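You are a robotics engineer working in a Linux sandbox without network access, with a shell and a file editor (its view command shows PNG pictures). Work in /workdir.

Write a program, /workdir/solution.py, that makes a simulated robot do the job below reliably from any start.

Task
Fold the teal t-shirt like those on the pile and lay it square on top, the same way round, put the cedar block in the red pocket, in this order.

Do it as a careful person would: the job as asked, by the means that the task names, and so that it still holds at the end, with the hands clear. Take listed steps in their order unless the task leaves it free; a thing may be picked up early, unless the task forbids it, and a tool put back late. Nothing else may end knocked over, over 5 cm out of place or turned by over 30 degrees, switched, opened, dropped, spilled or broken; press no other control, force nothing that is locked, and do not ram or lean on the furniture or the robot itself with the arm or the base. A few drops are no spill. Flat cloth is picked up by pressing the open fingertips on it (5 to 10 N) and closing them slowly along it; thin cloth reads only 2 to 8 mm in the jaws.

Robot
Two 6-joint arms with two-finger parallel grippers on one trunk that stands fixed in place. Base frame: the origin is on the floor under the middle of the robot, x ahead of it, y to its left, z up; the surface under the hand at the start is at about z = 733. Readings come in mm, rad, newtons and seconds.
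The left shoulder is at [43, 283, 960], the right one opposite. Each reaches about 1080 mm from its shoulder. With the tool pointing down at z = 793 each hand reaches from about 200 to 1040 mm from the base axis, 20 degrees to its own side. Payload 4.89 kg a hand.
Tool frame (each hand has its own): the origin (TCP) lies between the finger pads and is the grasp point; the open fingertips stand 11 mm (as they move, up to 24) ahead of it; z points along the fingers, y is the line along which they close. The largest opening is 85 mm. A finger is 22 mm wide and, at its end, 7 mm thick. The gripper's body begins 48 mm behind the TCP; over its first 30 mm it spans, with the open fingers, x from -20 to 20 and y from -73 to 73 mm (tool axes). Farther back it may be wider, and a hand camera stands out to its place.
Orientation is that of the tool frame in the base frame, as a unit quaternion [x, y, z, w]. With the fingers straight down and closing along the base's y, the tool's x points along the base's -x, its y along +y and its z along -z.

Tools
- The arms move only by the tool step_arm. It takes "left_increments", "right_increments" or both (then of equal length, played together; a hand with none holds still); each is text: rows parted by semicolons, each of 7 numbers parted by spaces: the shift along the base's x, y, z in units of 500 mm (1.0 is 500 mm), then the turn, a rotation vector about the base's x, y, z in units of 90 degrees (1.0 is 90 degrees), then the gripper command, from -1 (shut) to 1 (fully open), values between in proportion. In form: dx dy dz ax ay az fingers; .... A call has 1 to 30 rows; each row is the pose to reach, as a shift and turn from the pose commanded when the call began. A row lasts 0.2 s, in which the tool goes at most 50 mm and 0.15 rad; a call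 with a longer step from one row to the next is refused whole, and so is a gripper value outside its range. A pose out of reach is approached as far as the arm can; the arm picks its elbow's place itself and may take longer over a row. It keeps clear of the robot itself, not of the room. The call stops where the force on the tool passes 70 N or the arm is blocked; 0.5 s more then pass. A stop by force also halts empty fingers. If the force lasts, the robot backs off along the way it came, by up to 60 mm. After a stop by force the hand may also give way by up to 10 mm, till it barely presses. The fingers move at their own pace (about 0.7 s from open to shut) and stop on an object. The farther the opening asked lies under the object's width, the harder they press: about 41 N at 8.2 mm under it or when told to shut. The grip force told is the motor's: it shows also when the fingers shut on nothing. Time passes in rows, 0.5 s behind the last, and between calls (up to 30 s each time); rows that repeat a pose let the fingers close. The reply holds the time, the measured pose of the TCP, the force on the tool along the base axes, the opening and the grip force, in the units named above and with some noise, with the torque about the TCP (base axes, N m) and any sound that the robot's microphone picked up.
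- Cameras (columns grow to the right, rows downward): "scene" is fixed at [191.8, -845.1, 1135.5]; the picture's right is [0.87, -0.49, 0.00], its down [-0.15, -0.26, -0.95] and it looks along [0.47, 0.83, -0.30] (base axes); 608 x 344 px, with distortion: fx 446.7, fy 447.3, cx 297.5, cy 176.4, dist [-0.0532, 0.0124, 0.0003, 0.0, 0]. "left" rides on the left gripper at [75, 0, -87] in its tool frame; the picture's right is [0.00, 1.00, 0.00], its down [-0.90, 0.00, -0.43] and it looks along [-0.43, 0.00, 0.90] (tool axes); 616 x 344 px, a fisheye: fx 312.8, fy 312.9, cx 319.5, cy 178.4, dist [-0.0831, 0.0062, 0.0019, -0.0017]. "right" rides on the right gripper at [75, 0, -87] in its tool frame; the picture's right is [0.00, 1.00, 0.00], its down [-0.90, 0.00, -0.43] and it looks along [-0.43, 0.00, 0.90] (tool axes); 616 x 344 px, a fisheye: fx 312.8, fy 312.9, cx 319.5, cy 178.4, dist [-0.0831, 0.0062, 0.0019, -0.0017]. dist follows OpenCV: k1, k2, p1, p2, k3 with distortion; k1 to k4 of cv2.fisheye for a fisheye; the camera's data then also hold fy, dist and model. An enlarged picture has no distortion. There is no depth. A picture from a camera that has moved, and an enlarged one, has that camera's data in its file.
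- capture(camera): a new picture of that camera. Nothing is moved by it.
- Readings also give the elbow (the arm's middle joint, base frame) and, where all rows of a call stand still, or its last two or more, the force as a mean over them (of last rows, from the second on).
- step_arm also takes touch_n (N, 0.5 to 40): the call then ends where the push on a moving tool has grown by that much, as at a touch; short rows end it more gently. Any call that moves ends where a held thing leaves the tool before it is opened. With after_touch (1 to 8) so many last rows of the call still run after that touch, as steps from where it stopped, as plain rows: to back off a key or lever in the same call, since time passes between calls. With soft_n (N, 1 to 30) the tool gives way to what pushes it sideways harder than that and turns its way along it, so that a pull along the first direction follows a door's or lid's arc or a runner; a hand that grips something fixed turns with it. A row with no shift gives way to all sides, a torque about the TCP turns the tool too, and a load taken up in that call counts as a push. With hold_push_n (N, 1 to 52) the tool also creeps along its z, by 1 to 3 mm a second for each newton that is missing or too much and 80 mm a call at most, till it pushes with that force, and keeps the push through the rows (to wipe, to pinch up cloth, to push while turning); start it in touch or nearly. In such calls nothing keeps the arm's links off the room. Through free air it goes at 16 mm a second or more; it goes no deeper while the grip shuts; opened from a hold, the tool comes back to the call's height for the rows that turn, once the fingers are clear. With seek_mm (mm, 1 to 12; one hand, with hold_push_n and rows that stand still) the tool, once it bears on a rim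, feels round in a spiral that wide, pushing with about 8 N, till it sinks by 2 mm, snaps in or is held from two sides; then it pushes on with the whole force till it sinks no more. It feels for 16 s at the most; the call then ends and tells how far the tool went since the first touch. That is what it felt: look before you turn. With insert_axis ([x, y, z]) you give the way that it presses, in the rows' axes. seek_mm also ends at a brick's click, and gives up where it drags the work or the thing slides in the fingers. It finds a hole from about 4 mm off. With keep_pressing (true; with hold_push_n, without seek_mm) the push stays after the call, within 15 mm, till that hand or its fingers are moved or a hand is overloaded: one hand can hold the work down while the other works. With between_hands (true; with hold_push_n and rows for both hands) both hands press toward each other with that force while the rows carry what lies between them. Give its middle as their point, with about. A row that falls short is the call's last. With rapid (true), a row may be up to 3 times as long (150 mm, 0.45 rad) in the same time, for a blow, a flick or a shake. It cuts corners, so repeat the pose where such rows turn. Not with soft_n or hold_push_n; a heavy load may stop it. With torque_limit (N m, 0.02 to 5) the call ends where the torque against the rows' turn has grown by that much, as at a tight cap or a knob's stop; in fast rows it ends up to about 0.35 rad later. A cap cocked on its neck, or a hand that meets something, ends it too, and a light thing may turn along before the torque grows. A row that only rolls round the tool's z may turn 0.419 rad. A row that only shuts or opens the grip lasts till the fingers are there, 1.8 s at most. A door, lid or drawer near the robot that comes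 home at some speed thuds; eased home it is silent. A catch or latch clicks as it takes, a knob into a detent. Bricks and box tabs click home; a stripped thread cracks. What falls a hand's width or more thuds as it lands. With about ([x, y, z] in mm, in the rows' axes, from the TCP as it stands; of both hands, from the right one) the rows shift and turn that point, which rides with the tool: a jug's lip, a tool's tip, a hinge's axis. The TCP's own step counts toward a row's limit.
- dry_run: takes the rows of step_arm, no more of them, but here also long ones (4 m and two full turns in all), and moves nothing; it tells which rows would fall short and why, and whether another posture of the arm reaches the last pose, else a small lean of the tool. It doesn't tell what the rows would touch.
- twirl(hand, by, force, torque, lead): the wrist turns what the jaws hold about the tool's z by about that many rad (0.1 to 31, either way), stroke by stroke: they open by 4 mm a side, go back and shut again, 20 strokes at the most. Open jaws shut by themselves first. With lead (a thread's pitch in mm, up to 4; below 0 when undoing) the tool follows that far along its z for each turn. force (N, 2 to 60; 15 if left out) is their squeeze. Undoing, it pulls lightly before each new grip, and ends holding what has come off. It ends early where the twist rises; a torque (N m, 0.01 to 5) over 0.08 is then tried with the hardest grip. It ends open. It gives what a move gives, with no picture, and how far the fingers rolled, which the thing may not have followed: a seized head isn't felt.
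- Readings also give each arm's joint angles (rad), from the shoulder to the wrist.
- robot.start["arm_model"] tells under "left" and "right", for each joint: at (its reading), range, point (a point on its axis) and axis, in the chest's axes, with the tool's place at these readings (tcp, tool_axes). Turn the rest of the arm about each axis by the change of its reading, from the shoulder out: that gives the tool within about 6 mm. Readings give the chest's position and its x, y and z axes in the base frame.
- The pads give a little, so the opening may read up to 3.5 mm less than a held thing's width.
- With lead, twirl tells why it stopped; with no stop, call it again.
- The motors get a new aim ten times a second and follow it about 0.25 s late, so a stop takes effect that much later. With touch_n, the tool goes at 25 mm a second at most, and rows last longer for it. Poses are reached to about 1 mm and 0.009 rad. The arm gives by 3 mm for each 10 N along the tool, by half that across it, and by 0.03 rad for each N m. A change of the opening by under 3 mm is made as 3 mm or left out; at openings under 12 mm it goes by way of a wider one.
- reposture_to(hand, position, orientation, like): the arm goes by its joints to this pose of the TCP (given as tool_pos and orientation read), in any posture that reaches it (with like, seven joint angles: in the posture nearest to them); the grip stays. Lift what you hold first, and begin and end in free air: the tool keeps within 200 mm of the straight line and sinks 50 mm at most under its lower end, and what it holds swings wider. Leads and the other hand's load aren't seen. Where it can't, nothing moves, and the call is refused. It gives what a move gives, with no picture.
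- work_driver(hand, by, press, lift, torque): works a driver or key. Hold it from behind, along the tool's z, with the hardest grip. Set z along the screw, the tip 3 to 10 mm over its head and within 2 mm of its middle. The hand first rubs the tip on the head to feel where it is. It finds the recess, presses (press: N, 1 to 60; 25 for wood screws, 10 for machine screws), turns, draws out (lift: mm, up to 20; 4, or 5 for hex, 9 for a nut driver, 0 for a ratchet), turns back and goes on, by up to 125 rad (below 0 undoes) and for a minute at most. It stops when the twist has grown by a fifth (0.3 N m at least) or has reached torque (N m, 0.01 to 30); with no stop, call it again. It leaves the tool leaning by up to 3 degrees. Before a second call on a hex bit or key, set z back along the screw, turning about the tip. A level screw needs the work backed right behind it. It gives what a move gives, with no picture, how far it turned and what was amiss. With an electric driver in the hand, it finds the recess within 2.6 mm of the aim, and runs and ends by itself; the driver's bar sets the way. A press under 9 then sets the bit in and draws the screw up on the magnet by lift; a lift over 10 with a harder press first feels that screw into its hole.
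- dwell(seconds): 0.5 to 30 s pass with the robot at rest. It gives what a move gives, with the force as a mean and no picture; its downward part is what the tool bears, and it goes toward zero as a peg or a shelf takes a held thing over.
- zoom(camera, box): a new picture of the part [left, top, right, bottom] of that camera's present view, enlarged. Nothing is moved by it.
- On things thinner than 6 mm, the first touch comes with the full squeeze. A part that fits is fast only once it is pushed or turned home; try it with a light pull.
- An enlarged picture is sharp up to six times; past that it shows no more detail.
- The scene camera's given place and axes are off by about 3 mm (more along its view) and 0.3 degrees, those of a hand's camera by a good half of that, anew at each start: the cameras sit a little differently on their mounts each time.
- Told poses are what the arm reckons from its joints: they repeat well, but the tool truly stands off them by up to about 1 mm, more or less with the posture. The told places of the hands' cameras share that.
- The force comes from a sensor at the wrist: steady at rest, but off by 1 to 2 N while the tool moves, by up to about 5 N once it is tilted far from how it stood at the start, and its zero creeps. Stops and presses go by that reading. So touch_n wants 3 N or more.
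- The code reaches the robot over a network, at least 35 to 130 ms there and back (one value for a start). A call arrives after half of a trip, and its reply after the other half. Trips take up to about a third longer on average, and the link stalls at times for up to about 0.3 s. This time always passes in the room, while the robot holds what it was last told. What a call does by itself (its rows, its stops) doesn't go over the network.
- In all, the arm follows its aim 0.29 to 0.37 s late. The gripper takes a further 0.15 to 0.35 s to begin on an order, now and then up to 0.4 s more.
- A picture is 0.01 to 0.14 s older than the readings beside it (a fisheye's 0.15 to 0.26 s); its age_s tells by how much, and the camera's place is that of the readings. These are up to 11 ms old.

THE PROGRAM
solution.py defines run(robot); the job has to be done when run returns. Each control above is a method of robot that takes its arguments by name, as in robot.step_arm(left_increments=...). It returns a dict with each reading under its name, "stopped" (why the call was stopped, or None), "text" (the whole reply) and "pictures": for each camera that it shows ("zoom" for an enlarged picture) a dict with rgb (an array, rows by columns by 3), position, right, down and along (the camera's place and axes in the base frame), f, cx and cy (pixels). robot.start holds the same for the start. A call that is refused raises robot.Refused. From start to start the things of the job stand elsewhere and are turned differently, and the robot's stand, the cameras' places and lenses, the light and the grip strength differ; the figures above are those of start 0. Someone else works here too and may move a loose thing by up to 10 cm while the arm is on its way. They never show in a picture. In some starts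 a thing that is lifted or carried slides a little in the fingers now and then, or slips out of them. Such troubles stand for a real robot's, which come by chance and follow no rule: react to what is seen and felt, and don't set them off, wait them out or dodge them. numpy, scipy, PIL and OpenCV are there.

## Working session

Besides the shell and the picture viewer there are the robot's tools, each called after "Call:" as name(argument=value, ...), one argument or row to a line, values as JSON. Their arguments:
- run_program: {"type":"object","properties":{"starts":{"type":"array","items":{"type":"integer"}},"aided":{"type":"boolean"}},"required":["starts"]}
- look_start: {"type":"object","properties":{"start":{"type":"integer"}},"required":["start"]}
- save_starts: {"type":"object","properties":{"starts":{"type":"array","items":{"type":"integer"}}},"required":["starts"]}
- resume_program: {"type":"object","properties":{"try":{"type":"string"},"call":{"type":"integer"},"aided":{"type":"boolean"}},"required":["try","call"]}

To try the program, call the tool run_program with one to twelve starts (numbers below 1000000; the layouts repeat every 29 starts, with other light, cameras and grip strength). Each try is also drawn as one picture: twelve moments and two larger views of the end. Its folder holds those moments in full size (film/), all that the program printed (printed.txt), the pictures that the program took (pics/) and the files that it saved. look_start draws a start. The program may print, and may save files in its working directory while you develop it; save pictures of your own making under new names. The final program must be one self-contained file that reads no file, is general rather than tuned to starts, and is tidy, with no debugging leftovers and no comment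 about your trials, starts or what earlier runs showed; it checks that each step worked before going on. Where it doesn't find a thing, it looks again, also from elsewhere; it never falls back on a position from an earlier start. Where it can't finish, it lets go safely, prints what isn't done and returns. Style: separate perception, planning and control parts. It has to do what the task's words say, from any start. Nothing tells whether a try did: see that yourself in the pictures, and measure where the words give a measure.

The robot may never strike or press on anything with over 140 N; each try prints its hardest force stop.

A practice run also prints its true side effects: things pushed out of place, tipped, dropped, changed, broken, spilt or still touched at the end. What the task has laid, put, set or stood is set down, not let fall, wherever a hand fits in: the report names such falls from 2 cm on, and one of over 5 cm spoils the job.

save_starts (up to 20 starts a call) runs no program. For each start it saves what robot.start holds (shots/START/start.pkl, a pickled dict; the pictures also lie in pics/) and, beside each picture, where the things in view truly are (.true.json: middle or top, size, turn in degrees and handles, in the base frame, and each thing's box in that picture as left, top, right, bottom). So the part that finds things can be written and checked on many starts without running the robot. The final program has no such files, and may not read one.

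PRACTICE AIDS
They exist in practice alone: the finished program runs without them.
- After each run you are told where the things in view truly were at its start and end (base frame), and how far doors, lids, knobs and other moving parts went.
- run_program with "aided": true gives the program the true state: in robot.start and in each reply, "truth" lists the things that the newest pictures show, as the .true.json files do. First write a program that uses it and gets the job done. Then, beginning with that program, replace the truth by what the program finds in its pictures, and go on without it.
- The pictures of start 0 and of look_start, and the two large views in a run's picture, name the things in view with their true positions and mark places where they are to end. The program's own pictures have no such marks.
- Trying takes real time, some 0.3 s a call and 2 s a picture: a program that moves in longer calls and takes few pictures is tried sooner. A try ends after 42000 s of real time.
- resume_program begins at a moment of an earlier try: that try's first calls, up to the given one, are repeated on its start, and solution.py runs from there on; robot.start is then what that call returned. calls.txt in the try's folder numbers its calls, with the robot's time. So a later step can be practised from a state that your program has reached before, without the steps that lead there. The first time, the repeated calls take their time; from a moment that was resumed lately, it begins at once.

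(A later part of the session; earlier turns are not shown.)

```bash
cd /workdir && ls && ls dev dev/parts && wc -l dev/parts/* && cat dev/parts/a_head.py dev/parts/b_see.py
```

```text
dev
pics
runs
shots
solution.py
start0
dev:
__pycache__
build.py
exp_A.py
exp_A2.py
exp_B.py
exp_B2.py
geo.py
lib.py
m2.py
mont0.jpg
mont1.jpg
mont2.jpg
mont3.jpg
mont4.jpg
mont5.jpg
o1.jpg
o2.jpg
offline.py
parts
show.py
t.py
t1.py
t2.py
t3.py
tab.py
tail.py
v.jpg

dev/parts:
a_head.py
b_see.py
c_plan.py
d_ctl.py
e_job.py
   86 dev/parts/a_head.py
  337 dev/parts/b_see.py
  247 dev/parts/c_plan.py
  123 dev/parts/d_ctl.py
  255 dev/parts/e_job.py
 1048 total
"""Fold the teal t-shirt, lay it on the pile, then put the cedar block in the red pocket.

The shirt is folded in four moves:
  1. Both hands lift it by one fold line and lay it face down across the desk. That shakes it
     out and leaves the first side folded in.
  2. They fold the second side in, by its sleeve and its hem corner.
  3. They bring the hem up to the shoulders.
  4. The left hand gathers that fold into a stiff ridge and turns the packet over onto the pile.

Lengths are in mm and angles in degrees, in the base frame.
"""
from dataclasses import dataclass, replace
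from itertools import combinations

import cv2
import numpy as np
from scipy import ndimage
from scipy.optimize import least_squares
from scipy.spatial import cKDTree
from scipy.spatial.transform import Rotation

HANDS = ("left", "right")
SIDE = {"left": 1, "right": -1}
OTHER = {"left": "right", "right": "left"}
UP = np.array([0.0, 0.0, 1.0])
ROUGH_DESK_Z = 733.0
FULL_GAP = 85.0
FINGER_LENGTH = 23.0  # from the TCP to the nearly shut fingertips

# Half the outline of a t-shirt as (way from the hem, way from the middle line); it is scaled to fit.
HALF_PATTERN = np.array([(0, 0), (0, 166), (268, 166), (247, 205), (343, 257),
                         (402, 161), (433, 72), (448, 56), (437, 28), (435, 0)], float)
# Length, width and height of the block, by the face that it lies on.
BLOCK_STANCES = ((40, 26, 28), (40, 28, 26), (28, 26, 40))


class Trouble(Exception):
    """A step did not go as planned."""


def unit(vector):
    return np.asarray(vector, float) / np.linalg.norm(vector)


def heading(vector):
    return float(np.degrees(np.arctan2(vector[1], vector[0])))


def direction(angle):
    return np.array([np.cos(np.radians(angle)), np.sin(np.radians(angle))])


def left_of(vector):
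    return np.array([-vector[1], vector[0]])


def wrap(angle, period=360.0):
    return (angle + period / 2) % period - period / 2


def at_height(point, z):
    return np.array([point[0], point[1], z], float)


@dataclass
class Frame:
    """Axes in the plane of the desk."""
    origin: np.ndarray
    along: np.ndarray
    across: np.ndarray

    @staticmethod
    def turned(origin, angle):
        return Frame(np.asarray(origin, float), direction(angle), direction(angle + 90))

    def point(self, along, across=0.0):
        return self.origin + along * self.along + across * self.across

    def local(self, points):
        return (np.asarray(points) - self.origin) @ np.array([self.along, self.across]).T

    def facing(self, way):
        """The same axes, with `across` on the side of `way`."""
        return self if self.across @ way >= 0 else replace(self, across=-self.across)


# ---------------------------------------------------------------------------------------------
# Perception
# ---------------------------------------------------------------------------------------------

class Picture:
    """A picture from a hand camera, with the part of it that the gripper leaves clear."""

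    def __init__(self, camera, tcp, rotation, gap):
        self.camera = camera
        self.position = np.asarray(camera["position"], float)
        self.rgb = np.asarray(camera["rgb"], np.float32)
        self.clear = np.zeros(self.rgb.shape[:2], np.uint8)
        self.clear[2:-2, 2:-2] = 1
        half = gap / 2
        finger = [(15, half - 4, 28 - gap / 8), (15, half + 11, 28 - gap / 8),
                  (15, half - 4, -30), (22, half + 34, -38)]
        palm = [(22, 0, -34), (22, half + 34, -22), (22, half + 40, -75), (40, 0, -75)]
        for part in (finger, palm):
            for side in (1, -1):
                corners = [(x * face, y * side, z) for x, y, z in part for face in (1, -1)]
                columns, rows, _ = self.project(tcp + rotation.apply(corners))
                cv2.fillConvexPoly(self.clear, cv2.convexHull(np.int32(np.c_[columns, rows])), 0)

    def project(self, points):
        """Columns and rows of points, and how far they lie off the lens's axis (rad)."""
        camera = self.camera
        x, y, z = ((points - self.position) @ np.asarray(camera[axis]) for axis in ("right", "down", "along"))
        radius = np.hypot(x, y) + 1e-9
        angle = np.arctan2(radius, z)
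        bent = angle * np.polyval([*camera["dist"][::-1], 1.0], angle ** 2)
        return (camera["cx"] + camera["f"] * bent * x / radius,
                camera["cy"] + camera["fy"] * bent * y / radius, angle)

    def sample(self, points):
        """Colours at a grid of points, and which of them are in view."""
        columns, rows, angle = (np.float32(values) for values in self.project(points))
        seen = (cv2.remap(self.clear, columns, rows, cv2.INTER_NEAREST) > 0) & (angle < 0.98)
        return cv2.remap(self.rgb, columns, rows, cv2.INTER_LINEAR), seen


class TopView:
    """A level plane seen from above, each cell from the picture that looks at it most steeply."""

    def __init__(self, pictures, z, frame, reach, cell=2.0):
        self.cell = cell
        along, across = (np.arange(-r, r + cell / 2, cell) for r in np.broadcast_to(reach, 2))
        self.points = frame.origin + along[:, None, None] * frame.along + across[None, :, None] * frame.across
        grid = np.dstack([self.points, np.full(self.points.shape[:2], z)])
        self.rgb = np.zeros(grid.shape, np.float32)
        best = np.zeros(grid.shape[:2])
        for picture in pictures:
            colours, seen = picture.sample(grid)
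            steepness = seen * (picture.position[2] - z) / np.linalg.norm(grid - picture.position, axis=2)
            self.rgb[steepness > best] = colours[steepness > best]
            best = np.maximum(best, steepness)
        self.seen = best > 0

    @staticmethod
    def around(pictures, z, centre, reach, cell=2.0):
        return TopView(pictures, z, Frame.turned(centre[:2], 0), reach, cell)

    def teal(self):
        red, green, blue = np.moveaxis(cv2.GaussianBlur(self.rgb, (0, 0), 0.8), 2, 0)
        mask = (green - red > 0.07 * (green + red) + 1) & (blue > 0.62 * green) & (blue < 1.4 * green)
        return ndimage.binary_opening(mask & self.seen)

    def patches(self, mask, least_area):
        """The connected parts of a mask that are large enough, largest first."""
        labels, _ = ndimage.label(mask)
        areas = np.bincount(labels.ravel())[1:] * self.cell ** 2
        return [labels == k + 1 for k in np.argsort(-areas) if areas[k] >= least_area]

    def cloths(self, least_area=8000):
        """Every teal piece in view, largest first."""
        teal = self.teal()
        ground = np.any([np.zeros_like(teal), *self.patches(self.seen & ~teal, 16000)], axis=0)
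        beside_ground = ndimage.binary_dilation(ground) & ndimage.binary_erosion(self.seen, iterations=3)
        pieces = []
        for patch in self.patches(self.seen & ~ground, least_area):
            white = patch & (self.rgb[..., 0] > 1.15 * np.median(self.rgb[patch, 1])) & ~teal
            white &= ndimage.binary_erosion(patch, iterations=4)
            if teal[patch].mean() > 0.4:
                pieces.append(Cloth(self.points[patch], self.points[patch & beside_ground],
                                    self.points[white], self.cell))
        return pieces


@dataclass
class Cloth:
    """Points of a piece of cloth: all over it, on its outline and on its print."""
    points: np.ndarray
    outline: np.ndarray
    printed: np.ndarray
    cell: float

    @property
    def area(self):
        return len(self.points) * self.cell ** 2

    @property
    def middle(self):
        return self.points.mean(axis=0)

    @property
    def face_up(self):
        return len(self.printed) * self.cell ** 2 > 600


def cloth_near(view, place):
    pieces = [piece for piece in view.cloths() if np.linalg.norm(piece.points - place, axis=1).min() < 110]
    if not pieces:
        raise Trouble("the cloth is not where it was expected")
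    return min(pieces, key=lambda piece: np.linalg.norm(piece.middle - place))


def find_shirt_and_pile(view):
    """The spread shirt and the pile are the two teal things with a print; None unless both show."""
    printed = [piece for piece in view.cloths(20000) if piece.face_up]
    if len(printed) < 2 or printed[0].area < 100000:
        return None
    return printed[0], max(printed[1:], key=lambda piece: len(piece.printed))


def print_height(pictures, place, heights):
    """The height at which the pictures agree best on the print near a place."""
    scores = []
    for z in heights:
        views = [TopView.around([picture], z, place, 60) for picture in pictures]
        matches = []
        for first, second in combinations(views, 2):
            both = first.seen & second.seen
            if both.mean() > 0.5:
                matches.append(np.corrcoef(first.rgb[both, 0], second.rgb[both, 0])[0, 1])
        scores.append(np.mean(matches) if matches else -1.0)
    if max(scores) < 0.3:
        raise Trouble("the pictures do not agree on a height")
    return float(heights[int(np.argmax(scores))])


class Pattern:
    """The outline of a t-shirt, to be laid over outline points."""

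    def __init__(self):
        corners = np.vstack([HALF_PATTERN, HALF_PATTERN[-2::-1] * (1, -1)])
        edges = [np.linspace(a, b, int(np.linalg.norm(b - a)), endpoint=False) for a, b in zip(corners, corners[1:])]
        self.points = np.vstack(edges)
        self.normals = np.vstack([np.tile(left_of(unit(edge[1] - edge[0])), (len(edge), 1)) for edge in edges])
        self.tree = cKDTree(self.points)

    def misses(self, frame, scale, outline):
        """How far each point lies outside the pattern."""
        local = frame.local(outline) / scale
        distance, nearest = self.tree.query(local)
        outward = np.sum((local - self.points[nearest]) * self.normals[nearest], axis=1)
        return scale * np.where(distance < 2, outward, np.copysign(distance, outward))

    def fit(self, frame, scale, outline, free_scale=False):
        """The frame (hem middle, toward the collar) and scale nearest to a guess, and their cost."""
        def unpack(values):
            turned = Frame.turned(values[:2], values[2] / 4)
            size = values[3] / 200 if free_scale else scale
            return replace(turned, origin=turned.point(-220 * size)), size

        values = np.r_[frame.point(220 * scale), 4 * heading(frame.along), 200 * scale]
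        for tolerance in (20, 6, 2.5):
            result = least_squares(lambda v: self.misses(*unpack(v), outline), values,
                                   loss="cauchy", f_scale=tolerance, max_nfev=25)
            values = result.x
        fitted, size = unpack(values)
        return fitted.facing(frame.across), size, result.cost


PATTERN = Pattern()


@dataclass
class Shirt:
    """A spread shirt. `rumpled` tells for each side (+1, -1 across) how much outline is out of place."""
    frame: Frame
    scale: float
    rumpled: dict
    cloth: Cloth


def read_shirt(cloth):
    rough = heading(cloth.printed.mean(axis=0) - cloth.middle)
    guesses = [Frame.turned(cloth.middle - 225 * direction(rough + turn), rough + turn) for turn in (-20, 0, 20)]
    frame, scale, _ = min((PATTERN.fit(guess, 1.0, cloth.outline[::2], free_scale=True) for guess in guesses),
                          key=lambda fit: fit[2])
    astray = np.clip((np.abs(PATTERN.misses(frame, scale, cloth.outline)) - 6) / 10, 0, 1) * cloth.cell
    across = frame.local(cloth.outline)[:, 1]
    return Shirt(frame, scale, {side: float(astray[across * side > 0].sum()) for side in (1, -1)}, cloth)


@dataclass
class Rectangle:
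    """A frame in the middle of a thing, with its size along and across."""
    frame: Frame
    length: float
    width: float


def edge_line(local, axis, sign, span):
    """Slope and offset of the outermost edge toward sign * axis, over a span of the other axis."""
    out, run = sign * local[:, axis], local[:, 1 - axis]
    stations = [s for s in np.arange(*span, 4.0) if np.any(np.abs(run - s) <= 2)]
    if len(stations) < 4:
        raise Trouble("an edge is not in view")
    reach = np.array([sign * out[np.abs(run - s) <= 2].max() for s in stations])
    return least_squares(lambda line: np.polyval(line, stations) - reach, [0.0, np.median(reach)],
                         loss="soft_l1", f_scale=1.5).x


def read_rectangle(points, rough_heading):
    """The rectangle through the straight middle parts of a patch's four edges."""
    centre, _, angle = cv2.minAreaRect(np.float32(points))
    frame = Frame.turned(centre, rough_heading + wrap(angle - rough_heading, 90))
    for _ in range(2):
        local = frame.local(points)
        half = np.ptp(local, axis=0) / 2
        ends = [edge_line(local, 0, sign, (-0.8 * half[1], 0.8 * half[1])) for sign in (1, -1)]
        sides = [edge_line(local, 1, sign, (-0.8 * half[0], 0.8 * half[0])) for sign in (1, -1)]
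        slope = np.average([sides[0][0] + sides[1][0], -ends[0][0] - ends[1][0]], weights=half ** 2) / 2
        frame = Frame.turned(frame.point((ends[0][1] + ends[1][1]) / 2, (sides[0][1] + sides[1][1]) / 2),
                             heading(frame.along) + np.degrees(slope))
    return Rectangle(frame, ends[0][1] - ends[1][1], sides[0][1] - sides[1][1])


def read_strip(cloth, collar):
    """The middles of the hem and the neck of a shirt with both sides folded in, and the hem's width."""
    strip = read_rectangle(cloth.points, collar)
    local = strip.frame.local(cloth.points)
    ends = []
    for sign in (-1, 1):
        span = sorted((0.1 * sign * strip.length, 0.45 * sign * strip.length))
        along = edge_line(local, 0, sign, (-0.25 * strip.width, 0.25 * strip.width))[1]
        sides = [np.polyval(edge_line(local, 1, side, span), along) for side in (1, -1)]
        ends.append((strip.frame.point(along, np.mean(sides)), sides[0] - sides[1]))
    return ends[0][0], ends[1][0], ends[0][1]


def chest_sample(pictures, z, shirt):
    """What the shirt looks like where it will show once it is folded."""
    chest = Frame.turned(shirt.frame.point(322 * shirt.scale), heading(shirt.frame.along))
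    return TopView(pictures, z, chest, (74, 60)).rgb[..., 0]


def collar_heading(pictures, z, pile, chest):
    """Which of the pile's four sides has the collar: the turn at which it looks like the shirt's chest."""
    def likeness(angle):
        top = TopView(pictures, z, Frame.turned(pile.frame.origin, angle), (100, 86)).rgb[..., 0]
        return cv2.matchTemplate(top, chest, cv2.TM_CCOEFF_NORMED).max()
    return wrap(max((heading(pile.frame.along) + turn for turn in (0, 90, 180, 270)), key=likeness))


def cloth_has_moved(before, now, z, place):
    """Whether new pictures show cloth where the old ones showed none, or the other way round."""
    old, new = (TopView.around(pictures, z, place, 130) for pictures in (before, now))
    old_teal, new_teal = old.teal(), new.teal()
    changed = ndimage.binary_opening((old_teal ^ new_teal) & old.seen & new.seen, iterations=3)
    return changed.sum() * old.cell ** 2 > 1500


def find_pocket(pictures, z, near):
    """The deep red rectangle near the pile, with its long side along; None if it does not show."""
    view = TopView.around(pictures, z, near, 330)
    red, green, blue = np.moveaxis(cv2.GaussianBlur(view.rgb, (0, 0), 1) + 4, 2, 0)
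    redness = np.log(red / green)
    grey = (np.abs(redness) < 0.3) & (np.abs(np.log(blue / green)) < 0.35) & view.seen
    found = []
    for level in np.arange(0.5, 1.3, 0.1):
        for patch in view.patches(ndimage.binary_opening(redness > level, iterations=2), 3500):
            patch = ndimage.binary_fill_holes(patch)
            centre, size, angle = cv2.minAreaRect(np.float32(view.points[patch]))
            rim = ndimage.binary_dilation(patch, iterations=8) & ~patch
            filled = patch.sum() * view.cell ** 2 / np.prod(np.add(size, view.cell))
            if 85 < max(size) < 135 and 42 < min(size) < 80 and filled > 0.8 and view.seen[rim].all() \
                    and grey[rim].mean() > 0.1:
                found.append(Rectangle(Frame.turned(centre, angle + 90 * (size[1] > size[0])), max(size), min(size)))
    return found[len(found) // 2] if found else None


@dataclass
class Block:
    frame: Frame  # along its longer side
    size: tuple  # length, width, height
    contrast: float


def face_contrast(view, length, width):
    """For each cell: by how much an orange rectangle there stands out from the wood on all four sides."""
    red, green, blue = np.moveaxis(np.log(view.rgb + 3), 2, 0)
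    glow = 1.5 * red - 0.5 * green
    wood = np.float32((red - green > 0.2) & view.seen)

    def mean(image, size, shift=(0, 0)):
        smooth = ndimage.uniform_filter(image, [2 * int(s / view.cell / 2) + 1 for s in size])
        return ndimage.shift(smooth, -np.array(shift) / view.cell, order=1) if np.any(shift) else smooth

    steps = []
    for sign in (1, -1):
        for size, way, half in (((4, 0.8 * width), (sign, 0), length / 2), ((0.8 * length, 4), (0, sign), width / 2)):
            inner, outer = (mean(glow, size, np.multiply(way, half + offset)) for offset in (-3, 3))
            steps.append(np.minimum(inner - outer, 0.5))
    face, border, round_about = (0.8 * length, 0.8 * width), (length + 12, width + 12), (100, 100)
    wood_redness = mean((red - green) * wood, round_about) / (mean(wood, round_about) + 1e-6)
    cedar = (mean(red - green, face) > np.maximum(wood_redness + 0.02, 0.4)) & (mean(green - blue, face) > 0.12)
    even = mean(glow ** 2, face) - mean(glow, face) ** 2 < 0.1 ** 2
    whole = mean(np.float32(view.seen), border) > 0.99
    fits = cedar & even & whole & (mean(wood, border) > 0.85)
    return (0.7 * np.min(steps, axis=0) + 0.3 * np.mean(steps, axis=0)) * fits, whole


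def best_face(pictures, ground_z, near, reach, cell, angles, stances, skip=()):
    """The place, turn and stance of the block on which the pictures agree best, away from places to skip."""
    best = None
    for size in stances:
        for angle in angles:
            views = [TopView([p], ground_z + size[2], Frame.turned(near, angle), reach, cell) for p in pictures]
            contrasts, wholes = zip(*(face_contrast(view, *size[:2]) for view in views))
            score = sum(contrasts) / np.maximum(sum(wholes), min(len(pictures), 2))
            for place in skip:
                score[np.linalg.norm(views[0].points - place, axis=2) < 40] = 0
            peak = np.unravel_index(np.argmax(score), score.shape)
            if best is None or score[peak] > best.contrast:
                best = Block(Frame.turned(views[0].points[peak], angle), size, float(score[peak]))
    return best


def find_block(pictures, ground_z, near, reach, skip=()):
    """The block within reach of a place, by its top face; None if it does not show."""
    rough = best_face(pictures, ground_z, near, reach, 2.5, range(0, 180, 20), BLOCK_STANCES[::2], skip)
    angles = heading(rough.frame.along) + np.arange(-15, 16, 3)
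    block = best_face(pictures, ground_z, rough.frame.origin, 44, 1.0, angles, BLOCK_STANCES)
    return block if block.contrast > 0.08 else None
```

```bash
cd /workdir && cat dev/parts/c_plan.py dev/parts/d_ctl.py
```

```text
# ---------------------------------------------------------------------------------------------
# Planning
# ---------------------------------------------------------------------------------------------

TOOL_DOWN = Rotation.from_quat([0, 1, 0, 0])
ARM_BASE = {hand: np.array([60.0, 420.0 * SIDE[hand], 960.0]) for hand in HANDS}
TOOL_LENGTH, WRIST_LINK, WRIST_OFFSET = 242.0, 100.0, 134.0
LONGEST_STRETCH = 798.0  # from the shoulder to the wrist, with the elbow still bent

PINCH_GAP = 30.0
PINCH_LEAN = 24.0  # the most that a hand may lean and still pinch flat cloth
FOLD_TAKE_UP = 11.0  # the cloth that goes into the bend of a fold
EDGE_INSET = 12.0  # from an edge to the middle of the pinch that takes it
RIDGE_INSET = 36.0  # the same for the wide pinch that gathers the packet's fold
RIDGE_TO_MIDDLE = 28.0  # from the fingertips on that ridge to the packet's middle once it has unrolled
HEM_SHORT = 28.0  # how far short of the neck the fingertips stop with the hem
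RELEASE_LEAN = 0.0
LAY_LEAN = 45.0


@dataclass
class Pose:
    """Where the fingertips meet, how the tool is turned and how wide it is open."""
    tip: np.ndarray
    rotation: Rotation
    gap: float

    @staticmethod
    def upright(point, z, yaw, gap):
        """Fingers down, the camera behind them as seen along yaw, closing across yaw."""
        return Pose(at_height(point, z), Rotation.from_euler("z", yaw, degrees=True) * TOOL_DOWN, gap)

    @property
    def tcp(self):
        return self.backed(FINGER_LENGTH).tip

    def backed(self, way):
        return replace(self, tip=self.tip - self.rotation.apply(UP * way))

    def shifted(self, shift=(0, 0), up=0.0):
        return replace(self, tip=self.tip + at_height(shift, up))

    def opened(self, gap):
        return replace(self, gap=gap)

    def leaning(self, toward, angle, about=None):
        """The fingers swung to point toward a level direction, about their tips or another point."""
        swing = Rotation.from_rotvec(np.cross(at_height(unit(toward[:2]), 0), UP) * np.radians(angle))
        about = self.tip if about is None else about
        return Pose(about + swing.apply(self.tip - about), swing * self.rotation, self.gap)


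def reaches(hand, pose):
    fingers = pose.rotation.apply(UP)
    wrist = pose.tcp - TOOL_LENGTH * fingers - ARM_BASE[hand]
    swing = np.degrees(np.arcsin(min(1.0, WRIST_OFFSET / np.linalg.norm(wrist[:2]))))
    elbow_axis = at_height(direction(heading(wrist) + SIDE[hand] * swing + 90), 0)
    forearm_end = wrist - WRIST_LINK * unit(np.cross(fingers, elbow_axis)) + SIDE[hand] * WRIST_OFFSET * elbow_axis
    return np.linalg.norm(forearm_end) < LONGEST_STRETCH


def in_reach(hand, pose, toward=None, about=None):
    """The pose, leaning no more than the arm needs to get there."""
    toward = pose.tip - ARM_BASE[hand] if toward is None else toward
    for angle in range(0, 56, 2):
        leaning = pose.leaning(toward, angle, about)
        if reaches(hand, leaning):
            return leaning
    raise Trouble(f"the {hand} hand does not reach far enough")


def viewpoint(hand, place, z, height, aside=0.0):
    """A pose from which the hand's camera sees a place clear of the fingers."""
    pose = Pose.upright(place[:2] + np.array([52 - 0.21 * height, aside]), z + height, 0, FULL_GAP)
    return in_reach(hand, pose, about=at_height(place, z))


def arc(start, end, share):
    """A point on the way that carries an edge over a fold without pulling the fold up."""
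    return start + (end - start) * (1 - np.cos(np.pi * share)) / 2 \
        + UP * 0.36 * np.linalg.norm(end - start) * np.sin(np.pi * share)


def work_area(shirt, pile):
    """Axes away from the robot and to its left, at the near end of the free place that the shirt lies on."""
    desk = Frame.turned(shirt.frame.point(225 * shirt.scale), wrap(heading(pile.frame.along), 90))
    front = desk.local(shirt.cloth.points)[:, 0].min()
    to_pile = desk.local(pile.frame.origin)[1]
    aside = np.clip(-desk.point(front + 100)[1], -30, 30)
    aside -= np.sign(to_pile) * max(0.0, 385 - abs(to_pile - aside))
    return replace(desk, origin=desk.point(front, aside))


@dataclass
class FirstGrips:
    """The two pinches on the first fold line, and the pull that brings the far one within reach."""
    near_hand: str
    near: Pose
    far: Pose
    away: np.ndarray
    pull: np.ndarray


def plan_first_grips(frame, scale, width, desk, z):
    """Pinches at the hem and the shoulder, on the side of the shirt that `frame.across` points to."""
    line = width / 2 + FOLD_TAKE_UP
    shoulder = scale * np.interp(line / scale, HALF_PATTERN[6:3:-1, 1], HALF_PATTERN[6:3:-1, 0])
    near, far = sorted((frame.point(18, line), frame.point(shoulder - 10, line)), key=lambda p: p @ desk.along)
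    far_hand = "left" if frame.across @ desk.across > 0 else "right"
    away = unit(far - near)
    near_pose, far_pose = (Pose.upright(point, z, heading(away), PINCH_GAP) for point in (near, far))
    outward = unit(near - frame.point(235 * scale))
    for way in range(0, 260, 10):
        if reaches(far_hand, far_pose.shifted(way * outward, 40).leaning(away, PINCH_LEAN)):
            return FirstGrips(OTHER[far_hand], near_pose, far_pose, away, outward * (way + 25 * (way > 0)))
    raise Trouble("the shirt lies too far away")


def plan_first_fold(held, hang, shirt_middle, desk, z):
    """Lift the shirt by its fold line, turn it across the desk and lay it face down, away from the robot."""
    bar = held["left"].tip[:2] - held["right"].tip[:2]
    middle = held["right"].tip[:2] + bar / 2
    turn = wrap(heading(desk.across) - heading(bar))
    yaw = wrap(heading(bar), 180)

    def both(centre, height, share):
        half = direction(heading(bar) + share * turn) * (np.linalg.norm(bar) / 2 + 2)
        return {hand: in_reach(hand, Pose.upright(centre + SIDE[hand] * half, z + height, yaw + share * turn, 0))
                for hand in HANDS}

    inward = shirt_middle - middle
    end = hang - 48
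    start = desk.point(end - hang - 52)
    lift = [both(middle + 0.05 * inward, 60, 0),
            both(middle + 0.6 * inward - 40 * desk.along, 0.56 * hang, 0.05),
            both(shirt_middle - 80 * desk.along, 0.92 * hang, 0.25),
            both((shirt_middle + start) / 2 - 30 * desk.along, hang + 18, 0.62),
            both(start, hang + 18, 1)]
    lay = [both(desk.point(end - back), height, 1)
           for back, height in ((hang - 8, hang - 22), (0.53 * hang, 0.49 * hang), (40, 41), (0, 11))]
    return lift, lay


def plan_second_grips(frame, scale, cloth, z):
    """Pinches on the hem corner and the sleeve tip of the side that `frame.across` points away from."""
    local = frame.local(cloth.points)
    sleeve = local[local[:, 0] > 230 * scale]
    depth = sleeve[:, 1].min() + EDGE_INSET + 6
    sleeve_grip = frame.point(sleeve[np.abs(sleeve[:, 1] - depth) < 3, 0].mean(), depth)
    hem_grip = frame.point(18, local[np.abs(local[:, 0] - 20) < 6, 1].min() + EDGE_INSET)
    sleeve_hand = "left" if frame.along[1] > 0 else "right"
    yaw = heading(-frame.along)
    return sleeve_hand, {sleeve_hand: Pose.upright(sleeve_grip, z, yaw, PINCH_GAP),
                         OTHER[sleeve_hand]: Pose.upright(hem_grip, z, yaw, PINCH_GAP)}


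def side_by_side(middle, away, half, z, gap, far_hand):
    """Both hands close together, one beyond the other and leaning apart, closing across `away`."""
    far = Pose.upright(middle + half * away, z, heading(away), gap).leaning(-away, 4)
    near = Pose.upright(middle - half * away, z, heading(away), gap).leaning(away, 21)
    for extra in range(0, 30, 2):
        poses = {far_hand: far.leaning(away, extra), OTHER[far_hand]: near.leaning(away, extra)}
        if all(reaches(hand, pose.shifted(up=40)) for hand, pose in poses.items()):
            break
    return poses, extra


def far_hand_at(middle):
    return "left" if middle[1] > 0 else "right"


def plan_pull(frame, scale, width, desk, z):
    """How far to draw the shirt in, so that both hands will reach both of its ends."""
    room = desk.local(frame.point(220 * scale, -width / 2))[0] + 20
    for pull in np.arange(0, room, 10):
        ends = [frame.point(along, -pull) for along in (10, 410 * scale)]
        far_hand = far_hand_at(np.mean(ends, axis=0))
        if all(side_by_side(end, frame.across, width / 2 - 20, z, 0, far_hand)[1] <= 2 for end in ends):
            return pull
    return max(room, 0.0)


def plan_second_fold(frame, grips, sleeve_hand, line, pull, z):
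    """Draw the shirt in, then carry its near side over a fold that lies `line` from the middle."""
    way = [{} for _ in range(7)]
    for hand, grip in grips.items():
        along, across = frame.local(grip.tip[:2])
        start = at_height(frame.point(along, across - pull), z + 10)
        landing = -across - 2 * line - FOLD_TAKE_UP - PINCH_GAP - pull
        end = at_height(frame.point(along, landing), z + (18 if hand == sleeve_hand else 11))
        for poses, share in zip(way, np.linspace(0, 1, len(way))):
            poses[hand] = in_reach(hand, Pose(arc(start, end, share), grip.rotation, 0))
    return way


def plan_hem_fold(hem, neck, hem_width, desk, z):
    """Pinches near both corners of the strip's hem, and the way that lays them on its shoulders."""
    along = unit(neck - hem)
    away = Frame.turned(hem, heading(along)).facing(desk.along).across
    far_hand = far_hand_at((hem + neck) / 2)
    half = max(hem_width / 2 - 24, 56)
    start = at_height(hem + EDGE_INSET * along, z + 4)
    end = at_height(neck - HEM_SHORT * along, z + 20)
    grips, _ = side_by_side(start[:2], away, half, z, PINCH_GAP, far_hand)
    way = []
    for share in np.linspace(0, 1, 9)[1:]:
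        point = arc(start, end, share)
        poses, _ = side_by_side(point[:2], away, half + 3, point[2], 0, far_hand)
        way.append({hand: in_reach(hand, pose.leaning(-along, RELEASE_LEAN * share), along)
                    if RELEASE_LEAN and share > 0.5 else pose for hand, pose in poses.items()})
    return grips, way


def plan_ridge_grip(packet, z):
    """The wide pinch over the middle of the packet's fold; `packet.frame.along` points to its open end."""
    point = packet.frame.point(RIDGE_INSET - packet.length / 2)
    yaw = wrap(heading(packet.frame.across), 180)
    return in_reach("left", Pose.upright(point, z, yaw, FULL_GAP - 1), direction(yaw)), yaw


def plan_stacking(packet, yaw, pile, z, pile_z):
    """Lift the packet by its ridge, and lay it on the pile open end first with its other face up."""
    grip = packet.frame.point(RIDGE_INSET - packet.length / 2)
    inward, collar = packet.frame.along, pile.frame.along
    hang = packet.length - 40
    end = pile.frame.point(-RIDGE_TO_MIDDLE)
    end_yaw = yaw + wrap(heading(-collar) - heading(inward))
    lift = [Pose.upright(grip + 15 * inward, z + 55, yaw, 0),
            Pose.upright(grip + 0.4 * hang * inward, z + 0.85 * hang, yaw, 0),
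            Pose.upright(grip + 0.8 * hang * inward, pile_z + hang + 40, yaw, 0),
            Pose.upright(end + hang * collar, pile_z + hang + 32, end_yaw, 0)]
    lay = []
    for share in (0, 0.15, 0.35, 0.6, 0.85, 1):
        height = hang * (0.6 * (1 - share) + 0.4 * np.sqrt(1 - share ** 2)) + 14 + 8 * share
        pose = Pose.upright(end + hang * (1 - share) * collar, pile_z + height, end_yaw, 0)
        lay.append(pose.leaning(collar, LAY_LEAN * min(1.0, 1.3 * share)))
    return ([{"left": in_reach("left", pose)} for pose in way] for way in (lift, lay))


def plan_block_grip(hand, block, ground_z, long_way):
    """Fingers on the block's two ends or on its two sides."""
    closing = block.frame.along if long_way else block.frame.across
    yaw = wrap(heading(closing) - 90 + 25 * SIDE[hand], 180) - 25 * SIDE[hand]
    span = block.size[0 if long_way else 1]
    return in_reach(hand, Pose.upright(block.frame.origin, ground_z + 6, yaw, span + 18), direction(yaw)), span


# ---------------------------------------------------------------------------------------------
# Control
# ---------------------------------------------------------------------------------------------

ROWS_A_CALL = 30
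TURN_A_ROW = 0.12  # rad


def fingertip_lag(gap):
    """How far the open fingertips stand behind the place where they meet."""
    return 57 - np.sqrt(57 ** 2 - (gap / 2 - 6.3) ** 2)


class Hands:
    """Moves the two hands and reads their sensors. A way is a list of {hand: Pose}."""

    def __init__(self, robot):
        self.robot = robot
        self.reading = robot.start
        self.asked_gap = {hand: min(self.gap(hand), FULL_GAP) for hand in HANDS}

    def gap(self, hand):
        return self.reading[f"{hand}_finger_gap"]

    def pose(self, hand):
        rotation = Rotation.from_quat(self.reading[f"{hand}_orientation"])
        tcp = np.array(self.reading[f"{hand}_tool_pos"], float)
        return Pose(tcp, rotation, self.asked_gap[hand]).backed(-FINGER_LENGTH)

    def poses(self, hands=HANDS):
        return {hand: self.pose(hand) for hand in hands}

    def _row_text(self, hand, pose):
        now = self.pose(hand)
        turn = (pose.rotation * now.rotation.inv()).as_rotvec() / (np.pi / 2)
        fingers = np.clip(2 * pose.gap / FULL_GAP - 1, -1, 1)
        return " ".join(f"{value:.5f}" for value in (*(pose.tcp - now.tcp) / 500, *turn, fingers))

    def _play(self, rows, **options):
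        """Run rows in one call; returns why it was stopped, or None."""
        increments = {f"{hand}_increments": ";".join(self._row_text(hand, row[hand]) for row in rows)
                      for hand in rows[0]}
        try:
            self.reading = self.robot.step_arm(**increments, **options)
        except self.robot.Refused as refusal:
            raise Trouble(f"a move was refused: {refusal}") from refusal
        self.asked_gap.update({hand: pose.gap for hand, pose in rows[-1].items()})
        return self.reading["stopped"]

    def _rows(self, way, stride):
        now = self.poses({hand for poses in way for hand in poses})
        rows = []
        for poses in way:
            goal = {**now, **poses}
            turns = {hand: (goal[hand].rotation * now[hand].rotation.inv()).as_rotvec() for hand in now}
            count = max(max(np.linalg.norm(goal[hand].tcp - now[hand].tcp) / stride,
                            np.linalg.norm(turns[hand]) / TURN_A_ROW) for hand in now)
            for share in np.linspace(0, 1, int(count) + 2)[1:]:
                rows.append({hand: Pose(pose.tip + share * (goal[hand].tip - pose.tip),
                                        Rotation.from_rotvec(share * turns[hand]) * pose.rotation, goal[hand].gap)
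                             for hand, pose in now.items()})
            now = goal
        return rows

    def follow(self, way, stride=44.0):
        """Go along a way, `stride` mm a row, and make sure that the hands got there."""
        rows = self._rows(way, stride)
        for first in range(0, len(rows), ROWS_A_CALL):
            part = rows[first:first + ROWS_A_CALL]
            stopped = self._play(part)
            if stopped:
                raise Trouble(f"a move was cut short: {stopped}")
            if any(np.linalg.norm(self.pose(hand).tip - pose.tip) > 18 for hand, pose in part[-1].items()):
                raise Trouble("a hand did not get where it was sent")

    def move(self, poses, stride=44.0):
        self.follow([poses], stride)

    def touch_down(self, hand, depth, force=4.0):
        """Sink until something pushes back."""
        if not self._play(self._rows([{hand: self.pose(hand).shifted(up=-depth)}], 4.0), touch_n=force):
            raise Trouble(f"the {hand} hand felt nothing under it")

    def pinch(self, hands):
        """Press the open fingertips on the cloth just below them and close them along it."""
        for hand in hands:
            self.touch_down(hand, 34)
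        self._play([{hand: pose.shifted(up=-2) for hand, pose in self.poses(hands).items()}])
        self._play([{hand: pose.shifted(up=-1).opened(0) for hand, pose in self.poses(hands).items()}])
        self._confirm_cloth(hands)

    def gather(self, hand):
        """Like a pinch, from wide open: the hand rises as its fingertips swing forward."""
        self.touch_down(hand, 56)
        start = self.pose(hand)
        gaps = np.linspace(start.gap, 20, 12)
        rows = [start] * 3 + [start.backed(fingertip_lag(start.gap) - fingertip_lag(before) + 0.1 * k).opened(gap)
                              for k, (before, gap) in enumerate(zip(gaps, gaps[1:]), 1)]
        self._play([{hand: pose} for pose in (*rows, rows[-1].opened(0))], hold_push_n=9)
        self._confirm_cloth([hand])

    def _confirm_cloth(self, hands):
        self._play([{hand: pose.shifted(up=7) for hand, pose in self.poses(hands).items()}] * 3)
        if any(self.gap(hand) < 0.7 for hand in hands):
            raise Trouble("a pinch missed the cloth")

    def let_go(self, hands, gap=28.0, stroke=None):
        """Open and draw back; `stroke` gives hands that first brush a curled edge flat."""
        self.move({hand: pose.opened(gap) for hand, pose in self.poses(hands).items()})
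        brushed = {hand: pose.shifted((stroke or {}).get(hand, (0, 0))) for hand, pose in self.poses(hands).items()}
        self.follow([brushed, {hand: in_reach(hand, pose.backed(70)) for hand, pose in brushed.items()}], 22)

    def pictures(self, hands):
        self.reading = self.robot.dwell(seconds=0.5)
        poses = self.poses(hands)
        return [Picture(self.robot.capture(camera=hand)["pictures"][hand], pose.tcp, pose.rotation, self.gap(hand))
                for hand, pose in poses.items()]

    def look_from(self, poses):
        self.move(poses)
        return self.pictures(poses)
```

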